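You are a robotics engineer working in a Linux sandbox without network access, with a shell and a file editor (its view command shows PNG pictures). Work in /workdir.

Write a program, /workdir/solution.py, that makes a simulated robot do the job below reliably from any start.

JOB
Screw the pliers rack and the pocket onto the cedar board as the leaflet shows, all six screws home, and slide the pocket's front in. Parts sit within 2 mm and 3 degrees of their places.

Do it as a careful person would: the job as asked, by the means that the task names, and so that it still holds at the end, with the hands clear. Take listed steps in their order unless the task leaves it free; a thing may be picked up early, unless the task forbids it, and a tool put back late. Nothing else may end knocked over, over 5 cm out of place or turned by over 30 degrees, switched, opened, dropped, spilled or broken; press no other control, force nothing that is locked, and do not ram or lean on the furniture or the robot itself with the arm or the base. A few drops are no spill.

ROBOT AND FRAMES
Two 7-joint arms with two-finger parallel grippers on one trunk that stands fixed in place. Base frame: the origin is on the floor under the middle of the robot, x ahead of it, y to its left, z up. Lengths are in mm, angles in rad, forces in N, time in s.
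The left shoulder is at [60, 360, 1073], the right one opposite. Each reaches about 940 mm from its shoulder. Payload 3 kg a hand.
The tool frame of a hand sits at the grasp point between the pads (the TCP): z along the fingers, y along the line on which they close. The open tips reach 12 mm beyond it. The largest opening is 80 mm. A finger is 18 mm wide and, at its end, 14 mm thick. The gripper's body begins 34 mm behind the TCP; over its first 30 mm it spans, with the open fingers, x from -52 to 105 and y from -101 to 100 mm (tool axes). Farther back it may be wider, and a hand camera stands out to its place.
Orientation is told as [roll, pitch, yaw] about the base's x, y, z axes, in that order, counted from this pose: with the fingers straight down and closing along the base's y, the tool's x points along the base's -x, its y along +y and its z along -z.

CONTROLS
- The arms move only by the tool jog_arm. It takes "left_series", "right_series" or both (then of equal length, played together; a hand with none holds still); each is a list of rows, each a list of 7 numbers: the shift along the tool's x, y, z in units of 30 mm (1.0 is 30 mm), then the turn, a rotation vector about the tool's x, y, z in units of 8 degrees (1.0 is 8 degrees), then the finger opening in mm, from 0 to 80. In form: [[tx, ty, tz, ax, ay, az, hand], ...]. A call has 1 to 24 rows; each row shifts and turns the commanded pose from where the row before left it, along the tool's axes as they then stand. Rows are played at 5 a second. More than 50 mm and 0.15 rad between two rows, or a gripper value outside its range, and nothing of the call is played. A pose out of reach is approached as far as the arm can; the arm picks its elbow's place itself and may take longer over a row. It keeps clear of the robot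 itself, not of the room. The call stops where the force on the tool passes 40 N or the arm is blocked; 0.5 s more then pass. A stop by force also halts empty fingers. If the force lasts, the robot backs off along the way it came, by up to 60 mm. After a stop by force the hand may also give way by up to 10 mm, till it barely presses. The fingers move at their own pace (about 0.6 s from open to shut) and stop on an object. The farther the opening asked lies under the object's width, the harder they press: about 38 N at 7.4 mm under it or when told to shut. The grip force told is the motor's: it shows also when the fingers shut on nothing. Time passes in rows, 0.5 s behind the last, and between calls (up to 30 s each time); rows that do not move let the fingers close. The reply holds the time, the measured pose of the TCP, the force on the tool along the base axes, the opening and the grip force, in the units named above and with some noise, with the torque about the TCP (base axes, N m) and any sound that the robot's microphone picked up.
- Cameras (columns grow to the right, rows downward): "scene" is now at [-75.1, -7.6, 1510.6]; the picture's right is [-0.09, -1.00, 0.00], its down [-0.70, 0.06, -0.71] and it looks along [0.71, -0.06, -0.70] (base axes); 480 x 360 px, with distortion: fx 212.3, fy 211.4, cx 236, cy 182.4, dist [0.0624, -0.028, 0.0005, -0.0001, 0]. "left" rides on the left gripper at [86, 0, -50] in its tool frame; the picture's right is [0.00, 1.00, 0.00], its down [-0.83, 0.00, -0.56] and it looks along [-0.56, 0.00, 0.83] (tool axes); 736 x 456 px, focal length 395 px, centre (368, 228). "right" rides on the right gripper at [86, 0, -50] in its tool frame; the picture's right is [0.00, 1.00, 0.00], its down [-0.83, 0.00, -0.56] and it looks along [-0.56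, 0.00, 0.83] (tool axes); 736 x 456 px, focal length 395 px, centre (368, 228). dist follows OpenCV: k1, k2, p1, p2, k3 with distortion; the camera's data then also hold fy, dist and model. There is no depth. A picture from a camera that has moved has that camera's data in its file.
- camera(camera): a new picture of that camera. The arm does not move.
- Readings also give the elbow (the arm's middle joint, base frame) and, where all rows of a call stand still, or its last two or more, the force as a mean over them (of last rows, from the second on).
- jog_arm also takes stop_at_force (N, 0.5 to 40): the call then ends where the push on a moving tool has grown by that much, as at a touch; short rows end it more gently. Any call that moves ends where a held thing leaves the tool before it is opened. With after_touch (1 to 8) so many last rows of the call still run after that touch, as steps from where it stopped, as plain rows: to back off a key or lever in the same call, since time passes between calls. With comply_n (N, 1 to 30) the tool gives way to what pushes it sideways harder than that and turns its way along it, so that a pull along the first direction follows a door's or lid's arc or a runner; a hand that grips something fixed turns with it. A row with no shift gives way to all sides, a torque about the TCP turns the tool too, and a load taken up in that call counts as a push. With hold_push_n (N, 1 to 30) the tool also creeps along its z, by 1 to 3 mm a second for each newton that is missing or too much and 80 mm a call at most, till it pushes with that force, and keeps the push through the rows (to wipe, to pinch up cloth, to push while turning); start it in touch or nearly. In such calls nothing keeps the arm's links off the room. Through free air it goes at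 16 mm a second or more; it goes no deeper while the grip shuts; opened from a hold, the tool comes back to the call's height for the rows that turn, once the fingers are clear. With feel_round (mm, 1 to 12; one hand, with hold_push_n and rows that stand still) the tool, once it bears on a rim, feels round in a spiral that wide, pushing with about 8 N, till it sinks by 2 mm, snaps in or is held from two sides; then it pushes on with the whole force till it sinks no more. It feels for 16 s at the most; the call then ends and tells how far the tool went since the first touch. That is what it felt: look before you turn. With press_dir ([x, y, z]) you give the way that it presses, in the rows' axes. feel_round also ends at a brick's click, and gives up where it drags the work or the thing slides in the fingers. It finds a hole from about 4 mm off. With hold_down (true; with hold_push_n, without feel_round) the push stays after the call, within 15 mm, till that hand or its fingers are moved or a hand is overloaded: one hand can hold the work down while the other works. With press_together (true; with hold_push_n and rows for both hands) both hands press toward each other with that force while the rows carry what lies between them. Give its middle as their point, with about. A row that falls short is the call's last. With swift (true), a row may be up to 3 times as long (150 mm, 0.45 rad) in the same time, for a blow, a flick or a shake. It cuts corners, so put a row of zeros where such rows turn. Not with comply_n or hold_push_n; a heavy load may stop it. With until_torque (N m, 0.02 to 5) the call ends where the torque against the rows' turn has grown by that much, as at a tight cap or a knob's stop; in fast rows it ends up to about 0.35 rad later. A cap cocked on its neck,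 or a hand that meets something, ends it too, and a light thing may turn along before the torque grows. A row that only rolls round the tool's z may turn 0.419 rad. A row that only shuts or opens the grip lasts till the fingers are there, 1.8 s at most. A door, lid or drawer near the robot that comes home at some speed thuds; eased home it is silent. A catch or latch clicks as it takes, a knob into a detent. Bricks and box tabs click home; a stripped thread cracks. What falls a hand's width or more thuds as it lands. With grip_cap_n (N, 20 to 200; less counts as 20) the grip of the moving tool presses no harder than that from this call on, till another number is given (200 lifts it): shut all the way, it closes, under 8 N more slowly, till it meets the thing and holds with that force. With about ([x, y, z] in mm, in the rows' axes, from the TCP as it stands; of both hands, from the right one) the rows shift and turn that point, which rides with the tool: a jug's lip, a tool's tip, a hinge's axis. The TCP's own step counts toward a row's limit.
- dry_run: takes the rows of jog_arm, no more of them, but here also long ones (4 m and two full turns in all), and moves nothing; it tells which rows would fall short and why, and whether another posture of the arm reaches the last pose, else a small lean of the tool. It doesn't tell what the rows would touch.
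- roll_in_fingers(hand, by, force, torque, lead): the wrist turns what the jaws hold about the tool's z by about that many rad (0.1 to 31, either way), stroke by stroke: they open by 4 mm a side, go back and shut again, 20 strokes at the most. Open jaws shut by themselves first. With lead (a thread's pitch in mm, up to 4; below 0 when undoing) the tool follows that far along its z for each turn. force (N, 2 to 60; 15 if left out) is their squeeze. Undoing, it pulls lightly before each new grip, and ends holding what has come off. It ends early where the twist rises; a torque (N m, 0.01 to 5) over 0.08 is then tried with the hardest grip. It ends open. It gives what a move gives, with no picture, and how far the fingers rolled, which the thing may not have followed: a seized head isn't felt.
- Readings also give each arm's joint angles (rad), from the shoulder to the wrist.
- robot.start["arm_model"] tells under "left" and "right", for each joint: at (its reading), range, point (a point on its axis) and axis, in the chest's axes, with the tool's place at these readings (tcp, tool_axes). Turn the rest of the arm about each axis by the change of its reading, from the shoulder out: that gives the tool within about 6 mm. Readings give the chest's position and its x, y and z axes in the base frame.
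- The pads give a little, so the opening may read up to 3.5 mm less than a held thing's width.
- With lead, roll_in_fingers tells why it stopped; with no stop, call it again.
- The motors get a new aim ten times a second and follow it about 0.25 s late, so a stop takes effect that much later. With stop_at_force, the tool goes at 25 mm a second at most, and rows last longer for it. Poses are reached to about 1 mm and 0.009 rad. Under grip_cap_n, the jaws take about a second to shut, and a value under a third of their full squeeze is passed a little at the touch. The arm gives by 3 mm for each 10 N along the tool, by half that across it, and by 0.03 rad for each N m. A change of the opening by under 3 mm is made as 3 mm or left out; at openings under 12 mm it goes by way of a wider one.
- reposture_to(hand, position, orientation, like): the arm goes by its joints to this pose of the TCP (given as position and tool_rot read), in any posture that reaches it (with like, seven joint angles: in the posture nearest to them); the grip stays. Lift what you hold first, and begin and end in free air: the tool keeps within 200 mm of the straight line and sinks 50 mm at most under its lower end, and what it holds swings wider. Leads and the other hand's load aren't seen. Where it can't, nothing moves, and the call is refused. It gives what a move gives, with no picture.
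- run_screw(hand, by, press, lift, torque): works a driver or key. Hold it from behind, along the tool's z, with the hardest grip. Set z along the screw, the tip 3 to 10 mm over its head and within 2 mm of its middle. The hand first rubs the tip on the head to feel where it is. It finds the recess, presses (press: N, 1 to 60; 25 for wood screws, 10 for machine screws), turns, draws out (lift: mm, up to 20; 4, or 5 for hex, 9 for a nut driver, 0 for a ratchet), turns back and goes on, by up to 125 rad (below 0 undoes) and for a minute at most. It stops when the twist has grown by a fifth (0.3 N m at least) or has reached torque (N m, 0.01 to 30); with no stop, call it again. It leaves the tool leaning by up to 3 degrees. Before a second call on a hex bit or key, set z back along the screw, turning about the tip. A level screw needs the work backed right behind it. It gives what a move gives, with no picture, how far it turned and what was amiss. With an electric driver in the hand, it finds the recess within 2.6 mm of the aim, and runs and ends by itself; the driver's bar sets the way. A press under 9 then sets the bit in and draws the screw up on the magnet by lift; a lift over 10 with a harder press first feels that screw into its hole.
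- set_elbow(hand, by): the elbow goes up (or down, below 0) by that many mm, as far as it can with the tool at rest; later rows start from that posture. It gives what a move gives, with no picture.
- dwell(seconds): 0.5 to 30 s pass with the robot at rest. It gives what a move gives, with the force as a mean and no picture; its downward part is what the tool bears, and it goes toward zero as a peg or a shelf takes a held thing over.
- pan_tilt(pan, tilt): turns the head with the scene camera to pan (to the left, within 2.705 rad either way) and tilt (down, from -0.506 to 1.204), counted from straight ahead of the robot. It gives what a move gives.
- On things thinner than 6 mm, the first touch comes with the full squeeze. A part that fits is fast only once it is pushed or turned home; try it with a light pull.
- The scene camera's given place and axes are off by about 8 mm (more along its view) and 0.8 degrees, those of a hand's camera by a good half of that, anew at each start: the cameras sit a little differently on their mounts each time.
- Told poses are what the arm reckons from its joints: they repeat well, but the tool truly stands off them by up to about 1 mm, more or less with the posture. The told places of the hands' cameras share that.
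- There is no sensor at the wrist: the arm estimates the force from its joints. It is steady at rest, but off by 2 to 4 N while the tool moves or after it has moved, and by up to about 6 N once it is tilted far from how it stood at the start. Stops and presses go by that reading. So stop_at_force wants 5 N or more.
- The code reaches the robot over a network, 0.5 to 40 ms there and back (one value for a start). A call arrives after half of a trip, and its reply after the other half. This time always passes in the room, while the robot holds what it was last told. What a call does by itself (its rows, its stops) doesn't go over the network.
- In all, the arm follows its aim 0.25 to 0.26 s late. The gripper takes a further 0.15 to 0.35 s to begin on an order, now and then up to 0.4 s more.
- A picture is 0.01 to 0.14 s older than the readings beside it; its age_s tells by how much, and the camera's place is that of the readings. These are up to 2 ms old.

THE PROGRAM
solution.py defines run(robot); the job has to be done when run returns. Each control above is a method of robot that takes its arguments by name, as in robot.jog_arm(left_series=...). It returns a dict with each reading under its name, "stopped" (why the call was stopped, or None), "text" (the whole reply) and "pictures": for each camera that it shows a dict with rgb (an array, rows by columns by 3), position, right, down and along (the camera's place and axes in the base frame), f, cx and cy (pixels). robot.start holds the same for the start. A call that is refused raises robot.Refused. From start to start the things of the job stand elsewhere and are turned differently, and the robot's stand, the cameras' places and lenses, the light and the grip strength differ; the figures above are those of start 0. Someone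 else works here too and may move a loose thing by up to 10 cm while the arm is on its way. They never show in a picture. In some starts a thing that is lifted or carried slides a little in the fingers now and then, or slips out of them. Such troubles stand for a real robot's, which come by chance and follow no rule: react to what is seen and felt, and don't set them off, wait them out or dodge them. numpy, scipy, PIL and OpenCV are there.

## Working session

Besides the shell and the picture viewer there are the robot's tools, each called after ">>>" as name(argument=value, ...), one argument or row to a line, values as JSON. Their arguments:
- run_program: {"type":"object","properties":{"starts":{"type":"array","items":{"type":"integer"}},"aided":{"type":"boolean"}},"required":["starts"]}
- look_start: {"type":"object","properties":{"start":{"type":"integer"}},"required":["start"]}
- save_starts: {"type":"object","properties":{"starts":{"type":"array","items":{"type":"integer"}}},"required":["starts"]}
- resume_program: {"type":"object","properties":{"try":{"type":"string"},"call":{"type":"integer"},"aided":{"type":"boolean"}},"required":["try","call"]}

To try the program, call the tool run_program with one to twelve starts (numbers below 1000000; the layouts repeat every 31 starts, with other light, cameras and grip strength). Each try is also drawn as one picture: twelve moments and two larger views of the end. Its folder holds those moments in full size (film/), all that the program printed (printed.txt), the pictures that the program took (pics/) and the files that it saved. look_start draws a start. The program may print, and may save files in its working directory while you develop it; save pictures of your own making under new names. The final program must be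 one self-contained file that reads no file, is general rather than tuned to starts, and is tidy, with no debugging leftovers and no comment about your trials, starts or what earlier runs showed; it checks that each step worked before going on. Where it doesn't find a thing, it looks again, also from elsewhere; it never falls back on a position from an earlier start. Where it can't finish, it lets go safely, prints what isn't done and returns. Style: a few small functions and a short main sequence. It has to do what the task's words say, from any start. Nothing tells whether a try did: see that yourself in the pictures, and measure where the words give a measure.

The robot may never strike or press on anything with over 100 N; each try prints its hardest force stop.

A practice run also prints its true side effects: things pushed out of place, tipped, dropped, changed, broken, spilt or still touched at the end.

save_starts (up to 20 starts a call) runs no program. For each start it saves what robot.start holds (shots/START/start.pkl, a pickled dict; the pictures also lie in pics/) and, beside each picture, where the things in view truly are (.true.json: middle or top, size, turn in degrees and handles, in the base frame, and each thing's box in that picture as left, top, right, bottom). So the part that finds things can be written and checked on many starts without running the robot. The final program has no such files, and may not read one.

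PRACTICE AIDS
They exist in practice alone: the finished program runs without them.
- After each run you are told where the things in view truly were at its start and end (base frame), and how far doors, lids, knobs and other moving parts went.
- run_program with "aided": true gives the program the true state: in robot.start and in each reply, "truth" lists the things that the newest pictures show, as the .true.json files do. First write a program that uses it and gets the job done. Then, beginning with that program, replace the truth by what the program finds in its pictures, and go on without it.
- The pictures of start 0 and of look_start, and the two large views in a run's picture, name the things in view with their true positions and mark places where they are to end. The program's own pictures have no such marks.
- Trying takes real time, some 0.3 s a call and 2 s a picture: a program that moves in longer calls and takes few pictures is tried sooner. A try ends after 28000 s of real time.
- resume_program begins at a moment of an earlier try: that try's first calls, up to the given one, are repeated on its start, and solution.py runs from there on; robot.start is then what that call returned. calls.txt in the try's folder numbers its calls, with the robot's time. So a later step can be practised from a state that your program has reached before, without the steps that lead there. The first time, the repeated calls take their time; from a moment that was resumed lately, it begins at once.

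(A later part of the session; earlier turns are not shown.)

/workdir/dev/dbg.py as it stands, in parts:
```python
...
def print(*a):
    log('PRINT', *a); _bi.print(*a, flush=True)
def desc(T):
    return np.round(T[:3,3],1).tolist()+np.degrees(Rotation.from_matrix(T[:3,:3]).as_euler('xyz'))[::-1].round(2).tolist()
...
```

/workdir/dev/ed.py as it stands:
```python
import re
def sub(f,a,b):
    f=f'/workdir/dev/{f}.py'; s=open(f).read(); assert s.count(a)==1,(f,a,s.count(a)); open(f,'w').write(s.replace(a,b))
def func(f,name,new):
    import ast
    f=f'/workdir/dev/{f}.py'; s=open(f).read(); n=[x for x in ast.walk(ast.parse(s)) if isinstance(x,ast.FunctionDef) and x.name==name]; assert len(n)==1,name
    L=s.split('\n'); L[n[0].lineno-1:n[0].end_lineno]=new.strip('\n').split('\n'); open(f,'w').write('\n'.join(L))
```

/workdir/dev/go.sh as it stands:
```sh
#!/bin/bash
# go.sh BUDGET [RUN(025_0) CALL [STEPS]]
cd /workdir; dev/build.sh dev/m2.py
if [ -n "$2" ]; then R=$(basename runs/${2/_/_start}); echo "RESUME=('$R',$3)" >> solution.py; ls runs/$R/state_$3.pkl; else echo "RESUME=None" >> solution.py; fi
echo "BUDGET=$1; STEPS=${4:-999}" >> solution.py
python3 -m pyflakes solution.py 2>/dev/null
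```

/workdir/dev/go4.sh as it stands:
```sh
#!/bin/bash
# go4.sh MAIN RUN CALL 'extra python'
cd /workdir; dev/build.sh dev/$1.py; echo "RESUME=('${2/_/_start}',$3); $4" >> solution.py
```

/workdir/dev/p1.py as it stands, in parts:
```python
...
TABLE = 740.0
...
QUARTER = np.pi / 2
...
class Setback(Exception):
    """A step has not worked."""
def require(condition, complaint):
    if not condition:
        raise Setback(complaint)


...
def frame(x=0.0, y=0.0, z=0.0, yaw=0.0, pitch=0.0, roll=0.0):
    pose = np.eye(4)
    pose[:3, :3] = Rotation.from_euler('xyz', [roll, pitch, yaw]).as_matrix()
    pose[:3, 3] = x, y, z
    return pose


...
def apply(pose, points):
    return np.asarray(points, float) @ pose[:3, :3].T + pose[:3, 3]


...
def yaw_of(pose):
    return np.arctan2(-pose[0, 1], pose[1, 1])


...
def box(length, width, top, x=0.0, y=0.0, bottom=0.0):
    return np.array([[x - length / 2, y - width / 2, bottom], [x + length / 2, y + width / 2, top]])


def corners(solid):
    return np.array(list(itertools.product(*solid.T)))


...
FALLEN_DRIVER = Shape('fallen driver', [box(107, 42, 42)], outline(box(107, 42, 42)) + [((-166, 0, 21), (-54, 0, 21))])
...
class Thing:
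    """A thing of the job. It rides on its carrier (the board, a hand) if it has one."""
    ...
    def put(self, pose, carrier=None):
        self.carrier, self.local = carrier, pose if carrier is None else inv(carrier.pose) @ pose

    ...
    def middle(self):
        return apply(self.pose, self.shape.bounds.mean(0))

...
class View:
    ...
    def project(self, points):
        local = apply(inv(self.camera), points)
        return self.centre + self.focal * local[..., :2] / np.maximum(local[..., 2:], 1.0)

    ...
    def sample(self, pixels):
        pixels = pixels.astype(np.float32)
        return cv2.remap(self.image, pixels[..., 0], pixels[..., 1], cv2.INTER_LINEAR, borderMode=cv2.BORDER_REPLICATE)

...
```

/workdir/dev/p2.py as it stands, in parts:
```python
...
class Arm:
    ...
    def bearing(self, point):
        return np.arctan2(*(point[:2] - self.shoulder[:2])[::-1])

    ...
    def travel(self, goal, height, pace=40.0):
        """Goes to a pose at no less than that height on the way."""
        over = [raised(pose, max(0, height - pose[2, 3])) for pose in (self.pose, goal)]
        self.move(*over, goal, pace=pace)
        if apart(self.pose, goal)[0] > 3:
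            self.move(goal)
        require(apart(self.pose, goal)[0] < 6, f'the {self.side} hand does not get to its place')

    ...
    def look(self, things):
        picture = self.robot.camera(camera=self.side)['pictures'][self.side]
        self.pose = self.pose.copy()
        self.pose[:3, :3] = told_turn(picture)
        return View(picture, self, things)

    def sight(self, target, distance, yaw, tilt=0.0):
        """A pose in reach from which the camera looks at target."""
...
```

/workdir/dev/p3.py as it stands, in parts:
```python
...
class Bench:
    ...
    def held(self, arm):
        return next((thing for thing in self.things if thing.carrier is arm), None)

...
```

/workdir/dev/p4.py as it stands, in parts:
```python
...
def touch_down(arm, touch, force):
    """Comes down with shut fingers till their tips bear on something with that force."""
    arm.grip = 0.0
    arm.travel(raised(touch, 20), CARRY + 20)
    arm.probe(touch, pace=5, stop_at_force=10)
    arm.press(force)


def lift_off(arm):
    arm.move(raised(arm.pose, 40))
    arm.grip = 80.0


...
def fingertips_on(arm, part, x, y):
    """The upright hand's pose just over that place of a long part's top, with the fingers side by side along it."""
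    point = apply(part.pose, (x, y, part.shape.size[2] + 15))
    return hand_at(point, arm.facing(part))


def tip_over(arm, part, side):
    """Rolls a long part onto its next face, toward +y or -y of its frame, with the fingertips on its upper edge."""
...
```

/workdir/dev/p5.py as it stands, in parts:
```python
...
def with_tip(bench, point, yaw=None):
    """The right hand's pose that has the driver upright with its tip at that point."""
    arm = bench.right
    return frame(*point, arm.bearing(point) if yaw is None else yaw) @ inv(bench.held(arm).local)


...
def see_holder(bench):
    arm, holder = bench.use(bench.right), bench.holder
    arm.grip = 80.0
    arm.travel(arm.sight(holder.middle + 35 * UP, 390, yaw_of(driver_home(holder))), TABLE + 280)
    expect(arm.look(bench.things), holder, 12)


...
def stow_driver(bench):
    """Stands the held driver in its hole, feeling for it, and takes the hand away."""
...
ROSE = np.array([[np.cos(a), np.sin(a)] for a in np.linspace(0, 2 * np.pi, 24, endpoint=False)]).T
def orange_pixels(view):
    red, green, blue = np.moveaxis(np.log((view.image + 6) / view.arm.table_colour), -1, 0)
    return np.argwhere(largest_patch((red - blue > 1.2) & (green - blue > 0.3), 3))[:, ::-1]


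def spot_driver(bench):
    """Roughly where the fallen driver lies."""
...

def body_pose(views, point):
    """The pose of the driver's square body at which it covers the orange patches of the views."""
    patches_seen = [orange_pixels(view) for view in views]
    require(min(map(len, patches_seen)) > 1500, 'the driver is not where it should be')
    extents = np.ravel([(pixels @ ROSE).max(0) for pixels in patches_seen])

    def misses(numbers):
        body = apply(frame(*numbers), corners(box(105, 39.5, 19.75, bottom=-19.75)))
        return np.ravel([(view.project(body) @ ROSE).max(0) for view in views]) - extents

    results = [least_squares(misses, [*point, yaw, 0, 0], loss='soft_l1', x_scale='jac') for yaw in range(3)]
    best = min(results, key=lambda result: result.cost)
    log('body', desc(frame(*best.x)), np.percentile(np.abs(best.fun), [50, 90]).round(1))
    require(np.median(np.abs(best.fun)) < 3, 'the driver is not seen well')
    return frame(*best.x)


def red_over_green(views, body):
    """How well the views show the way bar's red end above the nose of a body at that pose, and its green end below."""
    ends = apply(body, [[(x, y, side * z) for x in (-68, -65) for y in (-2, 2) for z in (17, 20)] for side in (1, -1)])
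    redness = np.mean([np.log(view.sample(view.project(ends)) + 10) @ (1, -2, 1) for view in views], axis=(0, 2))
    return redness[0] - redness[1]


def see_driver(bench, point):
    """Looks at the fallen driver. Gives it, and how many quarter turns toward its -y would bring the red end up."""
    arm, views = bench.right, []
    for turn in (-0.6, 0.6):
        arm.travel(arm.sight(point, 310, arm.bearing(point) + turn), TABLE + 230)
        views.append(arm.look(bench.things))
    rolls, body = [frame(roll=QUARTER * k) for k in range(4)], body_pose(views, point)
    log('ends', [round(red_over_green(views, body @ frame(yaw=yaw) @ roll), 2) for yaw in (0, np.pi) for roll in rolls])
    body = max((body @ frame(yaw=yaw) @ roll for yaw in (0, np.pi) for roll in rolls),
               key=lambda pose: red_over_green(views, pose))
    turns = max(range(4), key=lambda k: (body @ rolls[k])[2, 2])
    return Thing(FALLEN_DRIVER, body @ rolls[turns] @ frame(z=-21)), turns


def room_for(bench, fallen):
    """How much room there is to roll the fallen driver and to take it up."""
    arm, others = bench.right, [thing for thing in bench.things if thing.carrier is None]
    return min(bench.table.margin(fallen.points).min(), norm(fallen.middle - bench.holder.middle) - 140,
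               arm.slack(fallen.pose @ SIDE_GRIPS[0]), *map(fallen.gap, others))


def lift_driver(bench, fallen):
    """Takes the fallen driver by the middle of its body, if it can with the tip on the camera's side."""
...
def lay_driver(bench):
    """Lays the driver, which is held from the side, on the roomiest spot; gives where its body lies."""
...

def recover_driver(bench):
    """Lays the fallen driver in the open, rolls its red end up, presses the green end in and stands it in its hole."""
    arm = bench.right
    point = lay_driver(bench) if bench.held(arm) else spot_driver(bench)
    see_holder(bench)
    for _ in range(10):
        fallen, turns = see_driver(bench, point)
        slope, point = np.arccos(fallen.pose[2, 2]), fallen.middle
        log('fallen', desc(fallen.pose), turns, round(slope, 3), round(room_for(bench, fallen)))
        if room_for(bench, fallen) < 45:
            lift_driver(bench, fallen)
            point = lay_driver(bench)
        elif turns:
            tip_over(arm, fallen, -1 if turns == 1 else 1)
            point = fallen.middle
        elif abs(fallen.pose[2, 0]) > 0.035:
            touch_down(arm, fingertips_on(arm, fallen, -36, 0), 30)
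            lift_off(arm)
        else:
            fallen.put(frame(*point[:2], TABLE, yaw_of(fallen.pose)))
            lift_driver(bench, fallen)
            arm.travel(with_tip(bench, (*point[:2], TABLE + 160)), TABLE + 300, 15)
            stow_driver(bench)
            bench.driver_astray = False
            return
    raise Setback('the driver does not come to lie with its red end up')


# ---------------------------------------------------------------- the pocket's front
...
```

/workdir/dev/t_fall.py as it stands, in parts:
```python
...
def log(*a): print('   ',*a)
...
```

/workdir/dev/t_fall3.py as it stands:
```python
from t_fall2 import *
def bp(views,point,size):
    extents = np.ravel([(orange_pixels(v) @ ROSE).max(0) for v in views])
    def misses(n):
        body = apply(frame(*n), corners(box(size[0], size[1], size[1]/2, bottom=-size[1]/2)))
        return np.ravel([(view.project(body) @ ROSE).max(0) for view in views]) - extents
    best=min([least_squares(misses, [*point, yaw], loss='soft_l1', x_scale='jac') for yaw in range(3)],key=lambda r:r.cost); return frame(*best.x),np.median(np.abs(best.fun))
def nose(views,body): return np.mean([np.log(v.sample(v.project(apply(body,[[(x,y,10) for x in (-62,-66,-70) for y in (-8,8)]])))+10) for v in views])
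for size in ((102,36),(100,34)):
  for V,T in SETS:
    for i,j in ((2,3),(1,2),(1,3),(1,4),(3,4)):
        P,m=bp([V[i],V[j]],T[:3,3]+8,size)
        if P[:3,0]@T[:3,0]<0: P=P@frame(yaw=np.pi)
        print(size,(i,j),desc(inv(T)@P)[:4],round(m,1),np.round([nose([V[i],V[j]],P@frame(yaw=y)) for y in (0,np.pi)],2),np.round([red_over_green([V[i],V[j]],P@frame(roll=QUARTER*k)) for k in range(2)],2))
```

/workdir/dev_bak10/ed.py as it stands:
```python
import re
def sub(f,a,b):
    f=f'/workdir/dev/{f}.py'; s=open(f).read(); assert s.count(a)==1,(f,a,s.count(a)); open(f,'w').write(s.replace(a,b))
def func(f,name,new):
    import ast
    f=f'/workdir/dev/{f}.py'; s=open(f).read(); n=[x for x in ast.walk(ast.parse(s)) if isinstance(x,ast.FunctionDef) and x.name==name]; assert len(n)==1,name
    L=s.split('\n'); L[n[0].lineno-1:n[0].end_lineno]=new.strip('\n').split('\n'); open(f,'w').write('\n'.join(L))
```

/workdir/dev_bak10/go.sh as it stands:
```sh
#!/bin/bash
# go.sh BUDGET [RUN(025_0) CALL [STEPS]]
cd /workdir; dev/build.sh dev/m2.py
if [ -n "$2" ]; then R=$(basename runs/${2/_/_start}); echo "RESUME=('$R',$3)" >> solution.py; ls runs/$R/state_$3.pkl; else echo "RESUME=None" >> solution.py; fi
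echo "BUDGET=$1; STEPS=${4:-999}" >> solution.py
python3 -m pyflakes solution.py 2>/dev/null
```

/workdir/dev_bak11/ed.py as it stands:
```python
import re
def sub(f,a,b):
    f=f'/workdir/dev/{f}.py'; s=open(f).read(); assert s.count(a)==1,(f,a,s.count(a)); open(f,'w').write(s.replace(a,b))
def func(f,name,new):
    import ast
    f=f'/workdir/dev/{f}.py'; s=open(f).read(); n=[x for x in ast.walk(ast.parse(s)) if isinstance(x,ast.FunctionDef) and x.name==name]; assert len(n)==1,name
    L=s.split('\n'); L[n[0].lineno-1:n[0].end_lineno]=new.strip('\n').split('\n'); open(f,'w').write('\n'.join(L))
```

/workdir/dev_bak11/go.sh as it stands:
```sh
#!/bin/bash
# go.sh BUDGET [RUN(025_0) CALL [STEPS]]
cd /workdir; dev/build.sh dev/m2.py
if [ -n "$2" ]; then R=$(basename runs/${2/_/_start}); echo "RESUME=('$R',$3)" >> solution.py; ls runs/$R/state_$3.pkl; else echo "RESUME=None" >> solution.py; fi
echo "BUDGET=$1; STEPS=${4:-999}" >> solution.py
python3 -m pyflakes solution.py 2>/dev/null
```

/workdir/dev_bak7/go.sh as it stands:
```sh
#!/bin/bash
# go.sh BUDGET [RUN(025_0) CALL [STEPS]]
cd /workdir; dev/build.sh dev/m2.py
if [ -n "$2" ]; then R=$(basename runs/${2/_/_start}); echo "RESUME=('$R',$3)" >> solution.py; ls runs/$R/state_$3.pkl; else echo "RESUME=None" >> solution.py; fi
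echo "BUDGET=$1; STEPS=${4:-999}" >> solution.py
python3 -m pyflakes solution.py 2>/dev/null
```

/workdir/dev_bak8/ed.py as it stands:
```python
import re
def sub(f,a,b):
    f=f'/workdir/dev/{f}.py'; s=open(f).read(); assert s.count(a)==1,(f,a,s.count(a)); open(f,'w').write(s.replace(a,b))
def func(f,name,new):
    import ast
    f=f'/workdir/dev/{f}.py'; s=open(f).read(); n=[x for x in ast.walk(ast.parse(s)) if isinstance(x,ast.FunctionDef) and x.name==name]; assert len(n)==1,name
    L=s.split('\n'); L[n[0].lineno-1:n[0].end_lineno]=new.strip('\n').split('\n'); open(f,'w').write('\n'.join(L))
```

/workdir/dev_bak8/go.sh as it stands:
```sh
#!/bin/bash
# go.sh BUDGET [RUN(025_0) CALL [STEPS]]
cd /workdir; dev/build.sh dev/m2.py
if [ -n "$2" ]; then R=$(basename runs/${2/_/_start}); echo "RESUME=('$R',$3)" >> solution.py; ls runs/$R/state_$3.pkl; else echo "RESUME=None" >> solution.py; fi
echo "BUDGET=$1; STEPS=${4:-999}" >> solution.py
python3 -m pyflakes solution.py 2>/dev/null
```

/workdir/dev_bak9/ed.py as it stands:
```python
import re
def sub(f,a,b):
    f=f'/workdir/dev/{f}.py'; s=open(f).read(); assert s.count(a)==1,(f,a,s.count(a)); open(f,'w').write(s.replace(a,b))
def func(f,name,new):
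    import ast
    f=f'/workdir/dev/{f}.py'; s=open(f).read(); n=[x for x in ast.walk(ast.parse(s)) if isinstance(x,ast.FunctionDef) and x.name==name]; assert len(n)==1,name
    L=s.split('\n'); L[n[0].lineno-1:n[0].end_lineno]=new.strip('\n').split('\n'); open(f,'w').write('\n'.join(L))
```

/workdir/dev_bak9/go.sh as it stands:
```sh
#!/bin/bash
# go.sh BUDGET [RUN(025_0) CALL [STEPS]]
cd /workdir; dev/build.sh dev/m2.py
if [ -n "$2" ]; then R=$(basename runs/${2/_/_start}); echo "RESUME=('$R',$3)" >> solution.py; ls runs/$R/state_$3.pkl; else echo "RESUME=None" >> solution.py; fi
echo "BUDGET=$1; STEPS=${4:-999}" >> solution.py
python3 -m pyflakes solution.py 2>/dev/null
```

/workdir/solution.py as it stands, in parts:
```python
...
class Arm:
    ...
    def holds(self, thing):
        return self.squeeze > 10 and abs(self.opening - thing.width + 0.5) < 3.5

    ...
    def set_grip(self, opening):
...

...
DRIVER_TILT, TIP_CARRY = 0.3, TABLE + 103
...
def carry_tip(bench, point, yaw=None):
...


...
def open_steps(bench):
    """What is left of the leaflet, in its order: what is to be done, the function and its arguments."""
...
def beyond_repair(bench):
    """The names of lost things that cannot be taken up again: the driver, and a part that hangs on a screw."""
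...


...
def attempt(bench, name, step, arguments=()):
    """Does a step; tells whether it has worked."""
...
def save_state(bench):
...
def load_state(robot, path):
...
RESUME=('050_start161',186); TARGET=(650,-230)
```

```bash
cd /workdir/dev; cat m2.py; cat build.sh; cat t_fall2.py; cat t_fall.py | head -40; python3 t_fall3.py 2>&1 | tail -32
```

```text
def run(robot):
    import traceback
    bench = load_state(robot, f'/workdir/runs/{RESUME[0]}/state_{RESUME[1]}.pkl') if RESUME else Bench(Spy(robot))
    ready, setbacks = bool(RESUME) and bench.ready, 0
    try:
        for _ in range(STEPS):
            if setbacks >= BUDGET or not open_steps(bench) or beyond_repair(bench): break
            bench.ready = ready; save_state(bench)
            ready = attempt(bench, *open_steps(bench)[0]) if ready else attempt(bench, 'get ready', get_ready)
            setbacks += not ready
        bench.ready = ready; save_state(bench)
        if STEPS == 999: attempt(bench, 'clear the hands', clear_hands)
        for name, _, _ in open_steps(bench)[:1]:
            print('Not done:', name)
    except Exception as e:
        print('CRASH', traceback.format_exc()[-600:])
#!/bin/bash
# build.sh MAIN : development build with logging
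cd /workdir; cat dev/p1.py dev/p2.py dev/p3.py dev/p4.py dev/p5.py dev/dbg.py $1 > solution.py 2>/dev/null; python3 -m py_compile solution.py
from lk import *
ims=[]; SETS=[]
for run,src,n,tr in (('062_start213','061_start213',317,((691,-186,780),(673,-237,780),(699,-136,780))),('063_start189','053_start189',325,((682,-247,761),(629,-240,761),(732,-254,761))),('064_start161','050_start161',186,((689,-115,788),(652,-79,799),(724,-151,777)))):
    b=load_state(None,f'/workdir/runs/{src}/state_{n}.pkl'); b.things.remove(b.all(DRIVER)[0]); a=b.right; V=[]
    for f in sorted(glob.glob(f'/workdir/runs/{run}/pics/[1-9]*.png')):
        p=loadpic(f); a.pose=told_tool(p); a.opening=80; V.append(View(p,a,b.things))
    d=np.array(tr[2],float)-tr[1]; d/=norm(d); T=frame(*(tr[2]+13.5*d),np.arctan2(d[1],d[0]),-np.arcsin(d[2])); SETS.append((V,T))
    for v in V[1:4]:
        im=v.image.clip(0,255).astype(np.uint8).copy(); px=orange_pixels(v); m=np.zeros(im.shape[:2],np.uint8); m[px[:,1],px[:,0]]=1
        im=cv2.resize(im,None,fx=2,fy=2); m=cv2.resize(m,None,fx=2,fy=2,interpolation=0)
        cv2.drawContours(im,cv2.findContours(m,cv2.RETR_EXTERNAL,1)[0],-1,(0,0,255),1)
        for A,B in outline(box(107,42,21,bottom=-21)):
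            u=(v.project(apply(T,[A,B]))*2+.5).round().astype(int); cv2.line(im,tuple(u[0]),tuple(u[1]),(0,255,255),1)
        c=(px.mean(0)*2).astype(int); ims.append(im[max(0,c[1]-170):,max(0,c[0]-210):][:340,:420])
if __name__=='__main__': mont(ims,'/workdir/pics/m.png',cols=3)
from lk import *
def log(*a): print('   ',*a)
import tv; tv.log=log
for run,src,n,pt in (('062_start213','061_start213',317,(700,-160)),('063_start189','053_start189',325,(730,-260)),('064_start161','050_start161',186,(650,-230))):
    b=load_state(None,f'/workdir/runs/{src}/state_{n}.pkl'); b.things.remove(b.all(DRIVER)[0]); a=b.right; V=[]
    for f in sorted(glob.glob(f'/workdir/runs/{run}/pics/[1-9]*.png')):
        p=loadpic(f); a.pose=told_tool(p); a.opening=80; V.append(View(p,a,b.things))
    px=orange_pixels(V[0]); point=V[0].on_plane(px.mean(0),TABLE+30); print(run,len(px),point.round())
    a.travel=lambda *x:None; it=iter(V[2:4]); a.look=lambda t:next(it)
    t0=time.time(); F,k=see_driver(b,point); print(desc(F.pose),k,'tip',apply(F.pose,(-166.5,0,21)).round(),'mid',apply(F.pose,(-56.5,0,21)).round(),'room',room_for(b,F),time.time()-t0)
    print([round(a.slack(F.pose@g)) for g in SIDE_GRIPS], b.table.seen.min(0), b.table.seen.max(0))
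    t0=time.time(); spots=[frame(x, y, TABLE, QUARTER * k / 2) for x in range(560, 780, 20) for y in range(-640, -200, 20) for k in range(8)]
    r=sorted(((room_for(b,Thing(FALLEN_DRIVER,s)),desc(s)[:4]) for s in spots),reverse=True); print(r[:3],time.time()-t0)
(102, 36) (2, 3) [-0.0, 1.5, 1.1, 0.65] 1.1 [4.04 5.  ] [0.5  1.96]
(102, 36) (1, 2) [-0.4, 1.9, 2.0, 0.63] 0.8 [3.9 5.1] [0.46 1.66]
(102, 36) (1, 3) [0.1, 0.8, 0.9, 0.61] 0.9 [3.98 5.08] [0.   1.97]
(102, 36) (1, 4) [0.5, 0.2, -1.4, -0.71] 1.3 [3.89 5.07] [0.03 1.74]
(102, 36) (3, 4) [2.4, -0.1, -2.9, 0.58] 1.2 [4.05 4.97] [0.06 1.81]
(102, 36) (2, 3) [0.2, -0.9, -0.2, -0.4] 0.5 [3.97 4.87] [-1.42 -0.02]
(102, 36) (1, 2) [1.2, -0.8, -1.3, -1.02] 0.6 [3.93 4.8 ] [-1.29 -0.02]
(102, 36) (1, 3) [0.8, -0.7, -0.8, -0.92] 0.5 [4.01 4.83] [-1.14 -0.03]
(102, 36) (1, 4) [0.5, -1.3, 0.3, -0.41] 0.8 [3.93 4.81] [-1.23  0.02]
(102, 36) (3, 4) [0.2, -1.4, 0.4, -0.01] 0.5 [3.95 4.88] [-1.26  0.06]
(102, 36) (2, 3) [-1.0, 4.7, -4.2, -10.11] 1.8 [4.14 4.89] [-0.8   0.49]
(102, 36) (1, 2) [4.4, 7.4, -9.8, -7.05] 2.0 [4.32 4.89] [-0.85  0.47]
(102, 36) (1, 3) [-2.2, 2.1, -2.1, -8.69] 1.8 [4.12 4.86] [-0.47  0.34]
(102, 36) (1, 4) [-1.2, 2.4, -4.0, -5.25] 2.4 [4.32 4.86] [-0.32  0.19]
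(102, 36) (3, 4) [-2.3, 0.8, -0.6, -7.07] 2.0 [4.06 4.85] [-0.83  0.13]
(100, 34) (2, 3) [-1.0, 3.0, 4.9, 0.45] 2.1 [4.07 5.  ] [0.42 1.62]
(100, 34) (1, 2) [-1.3, 4.2, 7.0, 0.03] 1.3 [3.92 5.11] [0.4  1.09]
(100, 34) (1, 3) [-1.9, 2.0, 6.2, 0.74] 1.6 [3.96 5.06] [0.01 1.64]
(100, 34) (1, 4) [-1.5, -0.1, 2.6, -1.76] 1.8 [3.88 4.93] [0.03 1.27]
(100, 34) (3, 4) [0.1, 0.4, 1.5, -1.84] 1.9 [4.02 4.99] [0.06 1.6 ]
(100, 34) (2, 3) [-1.2, -1.5, 3.2, -0.2] 1.8 [4.02 4.86] [-1.28 -0.02]
(100, 34) (1, 2) [-0.8, -0.5, 3.6, -1.03] 1.1 [3.9 4.8] [-1.27 -0.01]
(100, 34) (1, 3) [-0.9, -2.2, 4.3, -1.39] 0.9 [4.12 4.84] [-1.03  0.  ]
(100, 34) (1, 4) [0.3, -2.8, 4.4, -0.02] 1.5 [4.02 4.83] [-1.11  0.16]
(100, 34) (3, 4) [-0.5, -3.9, 4.7, 0.2] 1.5 [3.94 4.88] [-0.99  0.28]
(100, 34) (2, 3) [-1.9, 1.7, -2.0, -8.76] 1.7 [4.13 4.89] [-0.78  0.35]
(100, 34) (1, 2) [1.7, 4.5, -5.7, -6.45] 1.6 [4.31 4.9 ] [-0.6   0.41]
(100, 34) (1, 3) [-3.2, -2.5, 2.7, -8.53] 1.7 [4.1  4.86] [-0.43  0.44]
(100, 34) (1, 4) [-0.8, -0.4, -0.4, -4.51] 2.0 [4.19 4.88] [-0.44  0.28]
(100, 34) (3, 4) [-2.0, -3.8, 4.2, -6.13] 2.0 [3.98 4.86] [-0.79  0.15]
```

```bash
cd /workdir/dev; cat > /tmp/e1.py <<'EOF'
import sys; sys.path.insert(0,'/workdir/dev')
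from ed import *
func('p5','body_pose','''
def body_pose(views, point):
    """The level pose of the driver's square body at which it covers the orange patches, the dark nose toward -x."""
    patches_seen = [orange_pixels(view) for view in views]
    require(min(map(len, patches_seen)) > 1500, 'the driver is not where it should be')
    extents = np.ravel([(pixels @ ROSE).max(0) for pixels in patches_seen])

    def misses(numbers):
        body = apply(frame(*numbers), corners(box(102, 36, 18, bottom=-18)))
        return np.ravel([(view.project(body) @ ROSE).max(0) for view in views]) - extents

    results = [least_squares(misses, [*point, yaw], loss='soft_l1', x_scale='jac') for yaw in range(3)]
    best = min(results, key=lambda result: result.cost)
    log('body', desc(frame(*best.x)), np.percentile(np.abs(best.fun), [50, 90]).round(1))
    require(np.median(np.abs(best.fun)) < 3.5, 'the driver is not seen well')
    nose = [[(x, y, 10) for x in (-70, -66, -62) for y in (-8, 8)]]
    return min((frame(*best.x) @ frame(yaw=yaw) for yaw in (0, np.pi)),
               key=lambda body: log_colour(views, apply(body, nose)).sum())


def log_colour(views, points):
    return np.mean([np.log(view.sample(view.project(points)) + 10) for view in views], axis=(0, 1, 2))
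''')
func('p5','red_over_green','''
def red_over_green(views, body):
    """How well the views show the way bar's red end above the nose of a body at that pose, and its green end below."""
    end = np.array([[(x, y, z) for x in (-68, -65) for y in (-2, 2) for z in (17, 20)]])
    return (log_colour(views, apply(body, end)) - log_colour(views, apply(body, end * (1, 1, -1)))) @ (1, -2, 1)
''')
func('p5','see_driver','''
def see_driver(bench, point):
    """Looks at the fallen driver. Gives it, and how many quarter turns toward its +y would bring the red end up."""
    arm, views = bench.right, []
    for turn in (-0.6, 0.6):
        arm.travel(arm.sight(point, 310, arm.bearing(point) + turn), TABLE + 230)
        views.append(arm.look(bench.things))
    body = body_pose(views, point)
    ends = [red_over_green(views, body @ frame(roll=QUARTER * turns)) for turns in range(4)]
    log('ends', np.round(ends, 2))
    return Thing(FALLEN_DRIVER, body @ frame(z=-21)), np.argmax(ends)
''')
func('p5','recover_driver','''
def recover_driver(bench):
    """Lays the fallen driver in the open, rolls its red end up, presses the green end in and stands it in its hole."""
    arm, pressed = bench.right, False
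    point = lay_driver(bench) if bench.held(arm) else spot_driver(bench)
    see_holder(bench)
    for _ in range(10):
        fallen, turns = see_driver(bench, point)
        log('fallen', desc(fallen.pose), turns, round(room_for(bench, fallen)))
        if room_for(bench, fallen) < 45:
            lift_driver(bench, fallen)
            point = lay_driver(bench)
            continue
        fallen.put(frame(*fallen.middle[:2], TABLE, yaw_of(fallen.pose)))
        if turns:
            tip_over(arm, fallen, -1 if turns == 3 else 1)
        elif pressed:
            lift_driver(bench, fallen)
            arm.travel(with_tip(bench, (*point[:2], TABLE + 160)), TABLE + 300, 15)
            stow_driver(bench)
            bench.driver_astray = False
            return
        else:
            touch_down(arm, fingertips_on(arm, fallen, -36, 0), 30)
            lift_off(arm)
        point, pressed = fallen.middle, not turns
    raise Setback('the driver does not come to lie with its red end up')
''')
EOF
python3 /tmp/e1.py; python3 - <<'EOF'
import numpy as np
from scipy.spatial.transform import Rotation as R
# red end direction for roll=QUARTER*k
for k in range(4): print(k, R.from_euler('x',np.pi/2*k).apply([0,0,1]).round())
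EOF
python3 t_fall.py 2>&1 | tail -22
```

```text
0 [0. 0. 1.]
1 [ 0. -1.  0.]
2 [ 0. -0. -1.]
3 [ 0.  1. -0.]
062_start213 2641 [ 703. -116.  770.]
    body [701.0, -122.6, 781.1, 76.21, 0.0, 0.0] [1.1 3.6]
    ends [ 0.5   1.96 -0.5  -1.96]
[701.0, -122.6, 760.1, 76.21, 0.0, 0.0] 1 tip [ 661. -284.  781.] mid [ 687. -177.  781.] room -52.80400581990557 0.027538776397705078
[90, -52, 56, -52] [ 518. -688.] [1094.  608.]
[(np.float64(63.8793760996269), [720.0, -560.0, 740.0, -90.0]), (np.float64(60.648806933889375), [720.0, -540.0, 740.0, -90.0]), (np.float64(57.98938158350029), [680.0, -500.0, 740.0, 135.0])] 1.4667530059814453
063_start189 2035 [ 745. -257.  770.]
    body [745.5, -256.7, 760.8, -8.14, 0.0, 0.0] [0.5 1.7]
    ends [-1.42 -0.02  1.42  0.02]
[745.5, -256.7, 739.8, -8.14, 0.0, 0.0] 2 tip [ 581. -233.  761.] mid [ 690. -249.  761.] room 34.2943357338184 0.028120756149291992
[61, 128, 8, 128] [ 518. -728.] [1094.  568.]
[(np.float64(72.25490075627765), [660.0, -520.0, 740.0, 135.0]), (np.float64(71.690489991856), [720.0, -540.0, 740.0, 135.0]), (np.float64(71.690489991856), [700.0, -540.0, 740.0, 135.0])] 1.4674663543701172
064_start161 2556 [ 742. -159.  770.]
    body [735.3, -155.7, 770.2, -54.89, 0.0, 0.0] [1.8 6.1]
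    ends [-0.8   0.49  0.8  -0.49]
[735.3, -155.7, 749.2, -54.89, 0.0, 0.0] 2 tip [640. -20. 770.] mid [ 703. -110.  770.] room -68.16631597826995 0.02585005760192871
[78, 102, 56, 110] [ 526. -688.] [1094.  608.]
[(np.float64(57.401364803549086), [720.0, -560.0, 740.0, -90.0]), (np.float64(56.637727390476556), [720.0, -220.0, 740.0, 180.0]), (np.float64(56.617745800714516), [740.0, -220.0, 740.0, 180.0])] 1.7922842502593994
```

```bash
cd /workdir; dev/go.sh 5 053_189 325; grep -n "" runs/053_start189/calls.txt | sed -n '322,328p' | cut -c1-200
```

```text
runs/053_start189/state_325.pkl
322:322 513.0 s jog_arm
323:323 514.9 s jog_arm
324:324 514.9 s camera
325:325 518.1 s jog_arm
326:326 519.4 s jog_arm
327:327 520.4 s jog_arm
328:328 521.9 s jog_arm
```

>>> resume_program(
  try="053_start189",
  call=325,
)

```text
start 189: the program ran to its end; ended at 808 s after 183 calls; force stops 0; side effects: none; picture: runs/065_start189/film.png
truly, at the start (base frame, mm): cedar board middle [785.0, -80.0, 749.0], turned -95.0 degrees; walnut spacer middle [641.0, 41.0, 750.0], turned -167.0 degrees; walnut spacer middle [679.0, 185.0, 750.0], turned 152.0 degrees; pliers bar middle [594.0, -93.0, 747.0], turned -119.0 degrees; grooved cherry block middle [771.0, 159.0, 750.0], turned 159.0 degrees; grooved cherry block middle [745.0, 256.0, 750.0], turned -14.0 degrees; pocket front middle [666.0, 336.0, 750.0], turned 164.0 degrees; wood screw middle [687.0, -326.0, 761.0], turned -91.0 degrees; wood screw middle [686.0, -356.0, 761.0], turned -91.0 degrees; wood screw middle [686.0, -386.0, 761.0], turned -91.0 degrees; wood screw middle [717.0, -326.0, 761.0], turned -91.0 degrees; wood screw middle [716.0, -356.0, 761.0], turned -91.0 degrees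; wood screw middle [716.0, -386.0, 761.0], turned -91.0 degrees; screw stand middle [701.0, -356.0, 754.0], turned -91.0 degrees; electric cross screwdriver middle [899.0, -369.0, 899.0], turned -97.0 degrees
truly, at the end (base frame, mm): cedar board middle [669.0, 2.0, 749.0], turned -99.0 degrees; walnut spacer middle [692.0, 145.0, 766.0], turned 171.0 degrees; walnut spacer middle [670.0, 7.0, 766.0], turned 170.0 degrees; pliers bar middle [661.0, 79.0, 783.0], turned -99.0 degrees; grooved cherry block middle [659.0, -63.0, 766.0], turned 170.0 degrees; grooved cherry block middle [645.0, -142.0, 766.0], turned -10.0 degrees; pocket front middle [657.0, -104.0, 775.0], turned -99.0 degrees; wood screw middle [689.0, 4.0, 760.0], turned -156.0 degrees; wood screw middle [658.0, -63.0, 760.0], turned -162.0 degrees; wood screw middle [646.0, -142.0, 760.0], turned -168.0 degrees; screw stand middle [691.0, -355.0, 754.0], turned -91.0 degrees; electric cross screwdriver middle [898.0, -367.0, 899.0], turned -98.0 degrees; cross screwdriver middle [890.0, -452.0, 841.0], turned -97.0 degrees; way bar (green end pushed in: it drives in; red: o middle [894.0, -367.0, 848.0], slid to 5.0 (shut -5.0, open 5.0)
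truly, parts that move: way bar (green end pushed in: it drives in; red: o slides from -5 (shut) to 5 (open) mm: 5 at the start, 5 to 5 on the way, 5 at the end; electric cross screwdriver shaft turns from 0 (shut) to 360 (open) degrees: -10249.9 at the start, -14054.5 to -10249.9 on the way, -14054.5 at the end
```

```bash
cd /workdir; cat runs/065_start189/printed.txt | cut -c1-170 | head -60
```

```text
(no output)
```

View /workdir/runs/065_start189/film.png

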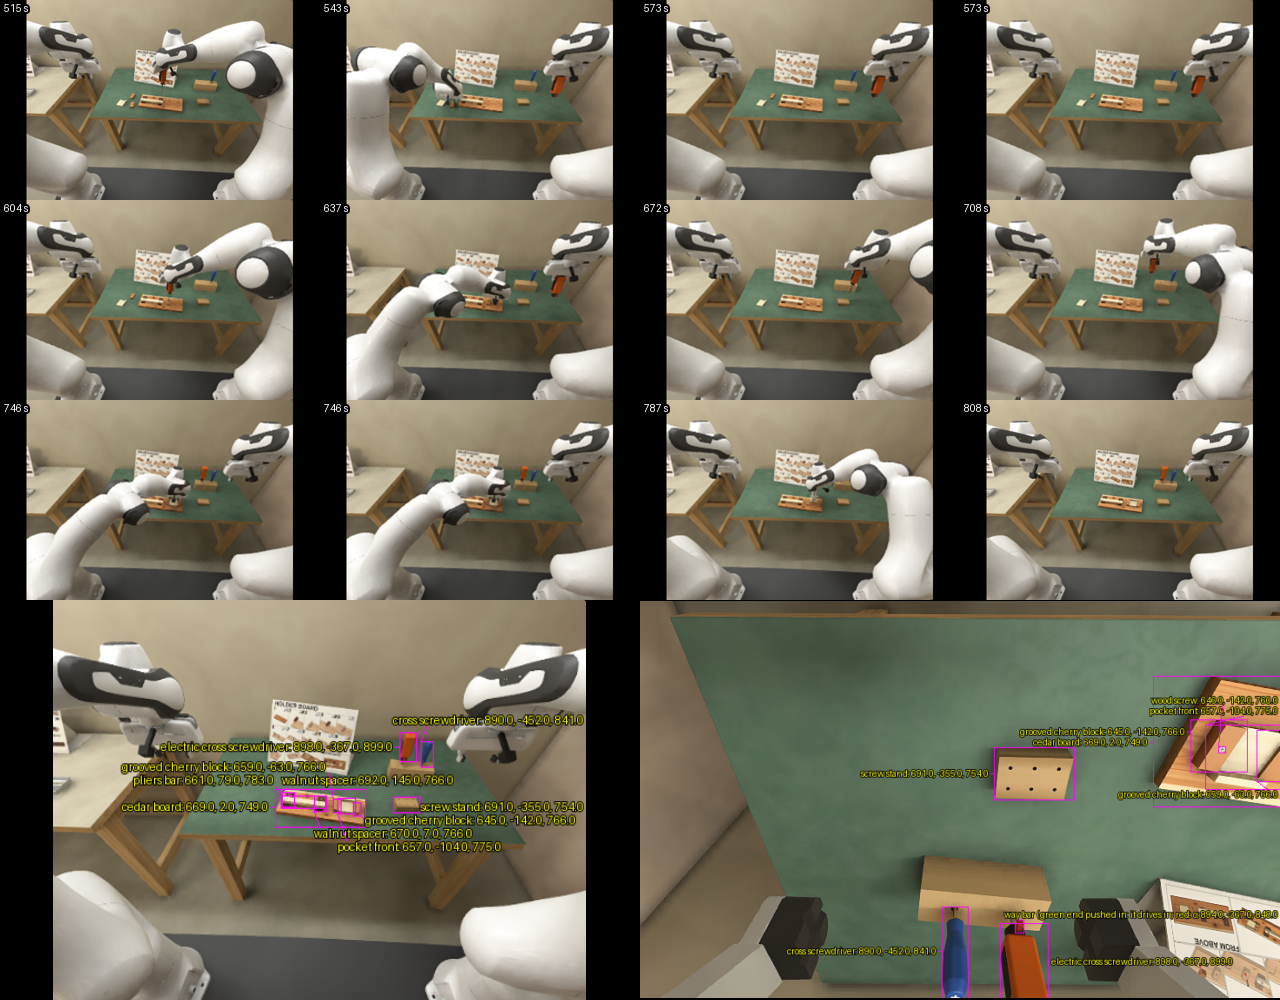

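```bash
cd /workdir; cat runs/053_start189/printed.txt | head; ls runs/053_start189/*.pkl | xargs -n1 basename | sort -t_ -k2 -n | tr '\n' ' '; echo; tail -25 runs/053_start189/trace.txt | cut -c1-190; echo; head -12 runs/065_start189/trace.txt | cut -c1-190; head -5 runs/063_start189/calls.txt; cat runs/063_start189/printed.txt; cat dev/dbg.py
```

```text
Trying to place the left block: stopped in row 13 (right hand): the held thing left the tool.
Trying to get ready: the driver cannot be taken up again.
Not done: place the left block
state_0.pkl state_106.pkl state_132.pkl state_169.pkl state_190.pkl state_219.pkl state_237.pkl state_266.pkl state_302.pkl state_324.pkl state_325.pkl state_329.pkl 
  #323 jog_arm {'right': 7} t=514.9 | [698.2, -8.1, 1041.0] [-0.002, -0.302, 0.688] F[2.1, 0.3, -3.2] T[-0.07, 0.26, -0.09] o41.9 g29.9 J[0.3, 0.4, 0.2, 1.6, -0.1, 0.8, -0.2] right joints al
  #324 camera {'camera': 'right'} t=None
driver [-0.3, -0.1, -0.0, -0.0, 0.09, -0.03] tip in tool [58.58, -0.11, 189.28]
confirm board [673.0, -1.2, 739.8, -97.84] [0.82 0.   0.9  0.82] 
confirm pliers bar [663.9, 75.9, 775.8, -97.97] [0.28 0.   0.91 0.95] 
moved [-0.3  0.1 -0.2] local [-75.1, -19.5, 36.0, -0.13, 0.0, 0.0]
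STATE 324
=== STEP place the left block
  #325 jog_arm {'right': 15} t=518.1 | [570.6, -416.8, 1077.8] [0.002, -0.021, 0.054] F[2.5, 0.7, 0.8] T[-0.09, 0.47, -0.11] o17.9 g0.0 J[-0.1, -0.1, -0.0, 2.2, 0.0, 1.0, -0.2] right joints 
PRINT Trying to place the left block: stopped in row 13 (right hand): the held thing left the tool.
STATE 325
=== STEP get ready
  #326 jog_arm {'left': 3} t=519.4 | [560.3, 451.0, 1078.5] [0.0, 0.002, -0.002] F[1.6, 1.4, 0.9] T[-0.07, 0.01, -0.18] o43.4 g0.0 J[0.1, -0.1, -0.2, 2.2, -0.0, 1.1, -0.2] left joints allow 
  #327 jog_arm {'left': 2} t=520.4 | [560.1, 451.2, 1079.7] [0.0, 0.002, -0.002] F[1.3, 1.9, 0.7] T[-0.12, 0.03, -0.25] o43.4 g0.1 J[0.1, -0.1, -0.2, 2.2, -0.0, 1.1, -0.2] left joints allow 
  #328 jog_arm {'right': 3} t=521.9 | [570.4, -417.0, 1077.9] [0.002, -0.021, 0.056] F[1.9, 0.6, 0.2] T[-0.09, 0.41, -0.11] o28.0 g0.1 J[-0.1, -0.1, -0.0, 2.2, -0.0, 1.0, -0.2] right joints 
  #329 jog_arm {'right': 2} t=522.8 | [570.3, -417.0, 1079.9] [0.002, -0.021, 0.056] F[1.8, -0.2, -0.2] T[-0.01, 0.4, -0.12] o28.0 g0.0 J[-0.1, -0.1, -0.0, 2.2, -0.0, 1.1, -0.2] right joints
PRINT Trying to get ready: the driver cannot be taken up again.
STATE 329
=== STEP clear the hands
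  #330 jog_arm {'left': 3} t=524.3 | [560.1, 451.2, 1079.7] [0.0, 0.002, -0.002] F[1.4, 1.9, 0.8] T[-0.13, 0.03, -0.25] o53.3 g0.0 J[0.1, -0.1, -0.2, 2.2, -0.0, 1.1, -0.2] left joints allow 
  #331 jog_arm {'left': 2} t=525.3 | [560.1, 451.2, 1079.6] [0.0, 0.002, -0.002] F[1.3, 1.8, 0.6] T[-0.12, 0.03, -0.25] o53.3 g0.0 J[0.1, -0.1, -0.2, 2.2, -0.0, 1.1, -0.2] left joints allow 
  #332 jog_arm {'right': 3} t=526.6 | [570.3, -417.0, 1079.9] [0.002, -0.021, 0.056] F[1.7, -0.2, -0.1] T[0.0, 0.4, -0.12] o38.1 g0.1 J[-0.1, -0.1, -0.0, 2.2, -0.0, 1.1, -0.2] right joints a
  #333 jog_arm {'right': 2} t=527.5 | [570.3, -417.0, 1079.9] [0.002, -0.021, 0.056] F[1.7, -0.2, -0.2] T[0.0, 0.4, -0.12] o38.1 g0.0 J[-0.1, -0.1, -0.0, 2.2, -0.0, 1.1, -0.2] right joints a
  #334 jog_arm {'right': 4} t=528.8 | [560.3, -449.9, 1079.7] [0.0, -0.004, -0.002] F[1.8, 0.9, 0.4] T[-0.16, 0.39, -0.13] o38.1 g0.0 J[-0.1, -0.1, -0.1, 2.2, -0.0, 1.1, -0.2] right joints a
PRINT Not done: place the left block

STATE 325
=== STEP get ready
  #326 jog_arm {'left': 3} t=520.2 | [560.2, 451.0, 1078.2] [0.0, 0.002, -0.002] F[1.6, 1.9, 0.5] T[-0.16, 0.07, -0.15] o43.4 g0.1 J[0.1, -0.1, -0.2, 2.2, -0.0, 1.1, -0.2] left joints allow 
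  #327 jog_arm {'left': 2} t=521.2 | [560.4, 451.1, 1080.2] [0.0, 0.002, -0.002] F[1.5, 1.6, 0.3] T[-0.13, 0.1, -0.21] o43.4 g0.1 J[0.1, -0.1, -0.2, 2.2, -0.0, 1.1, -0.2] left joints allow a
  #328 jog_arm {'right': 6} t=522.9 | [560.3, -450.2, 1032.4] [0.0, -0.002, 0.002] F[1.7, -0.3, -1.6] T[-0.07, 0.27, -0.02] o41.9 g29.6 J[-0.1, -0.1, -0.1, 2.3, -0.0, 1.0, -0.2] right joints
  #329 jog_arm {'left': 8, 'right': 8} t=525.0 | [499.4, 220.4, 1099.8] [0.0, 0.002, -0.002] F[1.9, 1.5, 0.8] T[-0.3, 0.13, -0.13] o43.4 g0.2 J[0.3, -0.3, 0.0, 2.3, 0.0, 1.1, 0.3] | [500.3, 
  #330 camera {'camera': 'left'} t=None
  #331 camera {'camera': 'right'} t=None
confirm board [672.9, -0.7, 738.9, -97.85] [0.96 0.   0.95 0.83] 
confirm screw stand [692.9, -354.9, 740.0, -88.7] [0.22 0.01 0.83 0.79] 
confirm pocket front [667.9, 336.9, 740.0, -106.48] [0.13 0.   0.85 0.97] 
confirm grooved block [640.8, 239.7, 740.0, -0.36] [0.86 0.   0.97 0.89] 
1 1.2 s jog_arm
2 2.1 s jog_arm
3 3.9 s jog_arm
4 3.9 s camera
5 3.9 s camera
last seen [ 554.74112817 -417.90041553 1041.63662694]


import pickle as _pickle, time as _time, builtins as _bi
def log(*a):
    with open('trace.txt', 'a') as f: _bi.print(*a, file=f)
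def print(*a):
    log('PRINT', *a); _bi.print(*a, flush=True)
def desc(T):
    return np.round(T[:3,3],1).tolist()+np.degrees(Rotation.from_matrix(T[:3,:3]).as_euler('xyz'))[::-1].round(2).tolist()
def robot_keys(r): return [k for k in r if k.startswith(('left_','right_','chest','head','time'))]
class Spy:
    def __init__(s, robot, n=0):
        s._r, s.n, s.start, s.Refused = robot, n, robot.start, robot.Refused
    def __getattr__(s, name):
        f = getattr(s._r, name)
        def g(**kw):
            r = f(**kw); s.n += 1
            sides = [k[:-7] for k in kw if k.endswith('_series')] or [kw[k] for k in ('hand',) if k in kw]
            o = {k: (len(v) if k.endswith('_series') else np.round(v,2).tolist() if isinstance(v,list) else v) for k, v in kw.items()}
            line = f'  #{s.n} {name} {o} t={r.get("time")}'
            for d in sides:
                line += f' | {r[d+"_position"]} {r[d+"_tool_rot"]} F{r[d+"_wrist_force"]} T{r[d+"_torque"]} o{r[d+"_opening"]} g{r[d+"_finger_force"]} J{np.round(r[d+"_joint angles"],1).tolist()}'
            extra = [l for l in r['text'].split('\n') if l.split(':')[0] not in robot_keys(r) and name != 'camera']
            log(line.replace('_series',''), *extra)
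            return r
        return g
def save_state(bench):
    robot = bench.robot; n = robot.n
    def th(t): return (t.shape.name, None if t.local is NOWHERE else t.local, None if t.carrier is None else (t.carrier.side if isinstance(t.carrier, Arm) else bench.things.index(t.carrier)), {k:v for k,v in vars(t).items() if k not in ('shape','kind','local','carrier')}|{'sideways':t.shape is not t.kind})
    _pickle.dump(dict(n=n, things=[th(t) for t in bench.things], table=vars(bench.table), arms=[{k: v for k, v in vars(a).items() if k != 'robot'} for a in bench.arms],
        extra={k:v for k,v in vars(bench).items() if k not in ('robot','things','table','arms','left','right','board','holder','stand','outlooks')}), open(f'state_{n}.pkl', 'wb'))
    log(f'STATE {n}')
def load_state(robot, path):
    d = _pickle.load(open(path, 'rb')); bench = Bench.__new__(Bench)
    bench.robot = Spy(robot, d['n']) if robot else None; bench.arms = []
    for a in d['arms']:
        arm = Arm.__new__(Arm); arm.squeeze=35; arm.joints=arm.easy_joints=[0,-0.1,0,2.2,0,1,0]; vars(arm).update(a); arm.robot = bench.robot; bench.arms.append(arm)
        if robot and arm.side+'_position' in robot.start: arm.note(robot.start)
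    bench.left, bench.right = bench.arms; bench.outlooks = itertools.cycle(OUTLOOKS)
    bench.table = Table(); vars(bench.table).update(d['table']); bench.driver_astray=False; bench.aim_errors=globals().get('TIPERR',[]); vars(bench).update(d['extra']); bench.aim_errors=bench.aim_errors or [np.zeros(3)]
    shapes = {s.name: s for s in globals().values() if isinstance(s, Shape)}
    bench.things = [Thing(shapes[n], NOWHERE if l is None else l) for n, l, c, e in d['things']]
    bench.board, bench.holder, bench.stand = bench.things[:3]
    for t, (n, l, c, e) in zip(bench.things, d['things']):
        t.carrier = None if c is None else getattr(bench, c) if isinstance(c, str) else bench.things[c]; vars(t).update(e); t.screwed=t.screwed or []; t.load=getattr(t,'load',0); t.shape=SIDEWAYS[t.kind] if e.get('sideways') else t.kind
    return bench
def _tints(self, points):
    logs = np.log((self.sample(self.project(points)) + 6) / self.arm.table_colour)
    return np.dstack([-np.diff(logs), logs[..., 0]])
View.tints = _tints

def told_tool(picture):
    camera = frame(*picture['position'])
    camera[:3, :3] = Rotation.from_matrix(np.column_stack([picture[k] for k in ('right', 'down', 'along')])).as_matrix()
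    return camera @ inv(nominal_mount())
```

```bash
cd /workdir; dev/go.sh 5 061_213 317 1; grep -n "PRINT\|STATE" runs/061_start213/trace.txt | tail -6 | cut -c1-160
```

```text
runs/061_start213/state_317.pkl
585:STATE 316
588:PRINT Trying to place the left block: stopped in row 11 (right hand): the held thing left the tool.
589:STATE 317
595:PRINT Trying to get ready: the driver cannot be taken up again.
596:STATE 321
603:PRINT Not done: place the left block
```

>>> resume_program(
  try="061_start213",
  call=317,
)

```text
start 213: the program ran to its end; ended at 517 s after 6 calls; force stops 0; side effects: hb tools power is still touched; picture: runs/066_start213/film.png
truly, at the start (base frame, mm): cedar board middle [783.0, -74.0, 749.0], turned -93.0 degrees; walnut spacer middle [720.0, 173.0, 750.0], turned -174.0 degrees; walnut spacer middle [612.0, 279.0, 750.0], turned 154.0 degrees; pliers bar middle [596.0, 17.0, 747.0], turned -81.0 degrees; grooved cherry block middle [857.0, 201.0, 750.0], turned -150.0 degrees; grooved cherry block middle [934.0, 216.0, 750.0], turned 0.0 degrees; pocket front middle [773.0, 366.0, 750.0], turned -90.0 degrees; wood screw middle [593.0, -337.0, 761.0], turned -59.0 degrees; wood screw middle [608.0, -363.0, 761.0], turned -59.0 degrees; wood screw middle [624.0, -389.0, 761.0], turned -59.0 degrees; wood screw middle [619.0, -322.0, 761.0], turned -59.0 degrees; wood screw middle [634.0, -347.0, 761.0], turned -59.0 degrees; wood screw middle [650.0, -373.0, 761.0], turned -59.0 degrees; screw stand middle [621.0, -355.0, 754.0], turned -59.0 degrees; electric cross screwdriver middle [885.0, -368.0, 899.0], turned -105.0 degrees; cross screwdriver middle [865.0, -449.0, 841.0], turned -105.0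 degrees
truly, at the end (base frame, mm): cedar board middle [674.0, 8.0, 749.0], turned -94.0 degrees; walnut spacer middle [675.0, 13.0, 766.0], turned 175.0 degrees; walnut spacer middle [684.0, 153.0, 766.0], turned 175.0 degrees; pliers bar middle [660.0, 85.0, 783.0], turned -94.0 degrees; grooved cherry block middle [857.0, 201.0, 750.0], turned -150.0 degrees; grooved cherry block middle [934.0, 216.0, 750.0], turned 0.0 degrees; pocket front middle [773.0, 366.0, 750.0], turned -90.0 degrees; wood screw middle [665.0, 154.0, 774.0], turned 145.0 degrees; wood screw middle [616.0, -390.0, 761.0], turned -56.0 degrees; wood screw middle [655.0, 15.0, 774.0], turned -97.0 degrees; wood screw middle [640.0, -372.0, 761.0], turned -56.0 degrees; electric cross screwdriver middle [486.0, -220.0, 1058.0], turned -90.0 degrees; way bar (green end pushed in: it drives in; red: o middle [466.0, -220.0, 1012.0], slid to 5.0 (shut -5.0, open 5.0); electric cross screwdriver shaft middle [454.0, -220.0, 960.0], turned to -12952.6 degrees (shut 0.0, open 360.0); screw stand middle [611.0, -356.0, 754.0], turned -56.0 degrees
truly, parts that move: way bar (green end pushed in: it drives in; red: o slides from -5 (shut) to 5 (open) mm: 5 at the start, 5 to 5 on the way, 5 at the end; electric cross screwdriver shaft turns from 0 (shut) to 360 (open) degrees: -12952.6 at the start, -12952.6 to -12952.6 on the way, -12952.6 at the end
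Not done: place the left block
```

```bash
cd /workdir; cat > dev/m5.py <<'EOF'

def run(robot):
    """Development test: lets the driver fall on purpose, then runs the usual loop."""
    import traceback
    bench = load_state(robot, f'/workdir/runs/{RESUME[0]}/state_{RESUME[1]}.pkl')
    arm = bench.right
    if arm.holds(bench.held(arm)):
        carry_tip(bench, (*DROP, TIP_CARRY + 10))
        arm.set_grip(60); arm.grip = 0.0
    ready, setbacks = False, 0
    try:
        for _ in range(STEPS):
            if setbacks >= BUDGET or not open_steps(bench) or beyond_repair(bench): break
            bench.ready = ready; save_state(bench)
            ready = attempt(bench, *open_steps(bench)[0]) if ready else attempt(bench, 'get ready', get_ready)
            setbacks += not ready
    except Exception as e:
        print('CRASH', traceback.format_exc()[-600:])
EOF
dev/go4.sh m5 061_213 317 'DROP=(680,-200); STEPS=2; BUDGET=2'; tail -1 solution.py
```

```text
RESUME=('061_start213',317); DROP=(680,-200); STEPS=2; BUDGET=2
```

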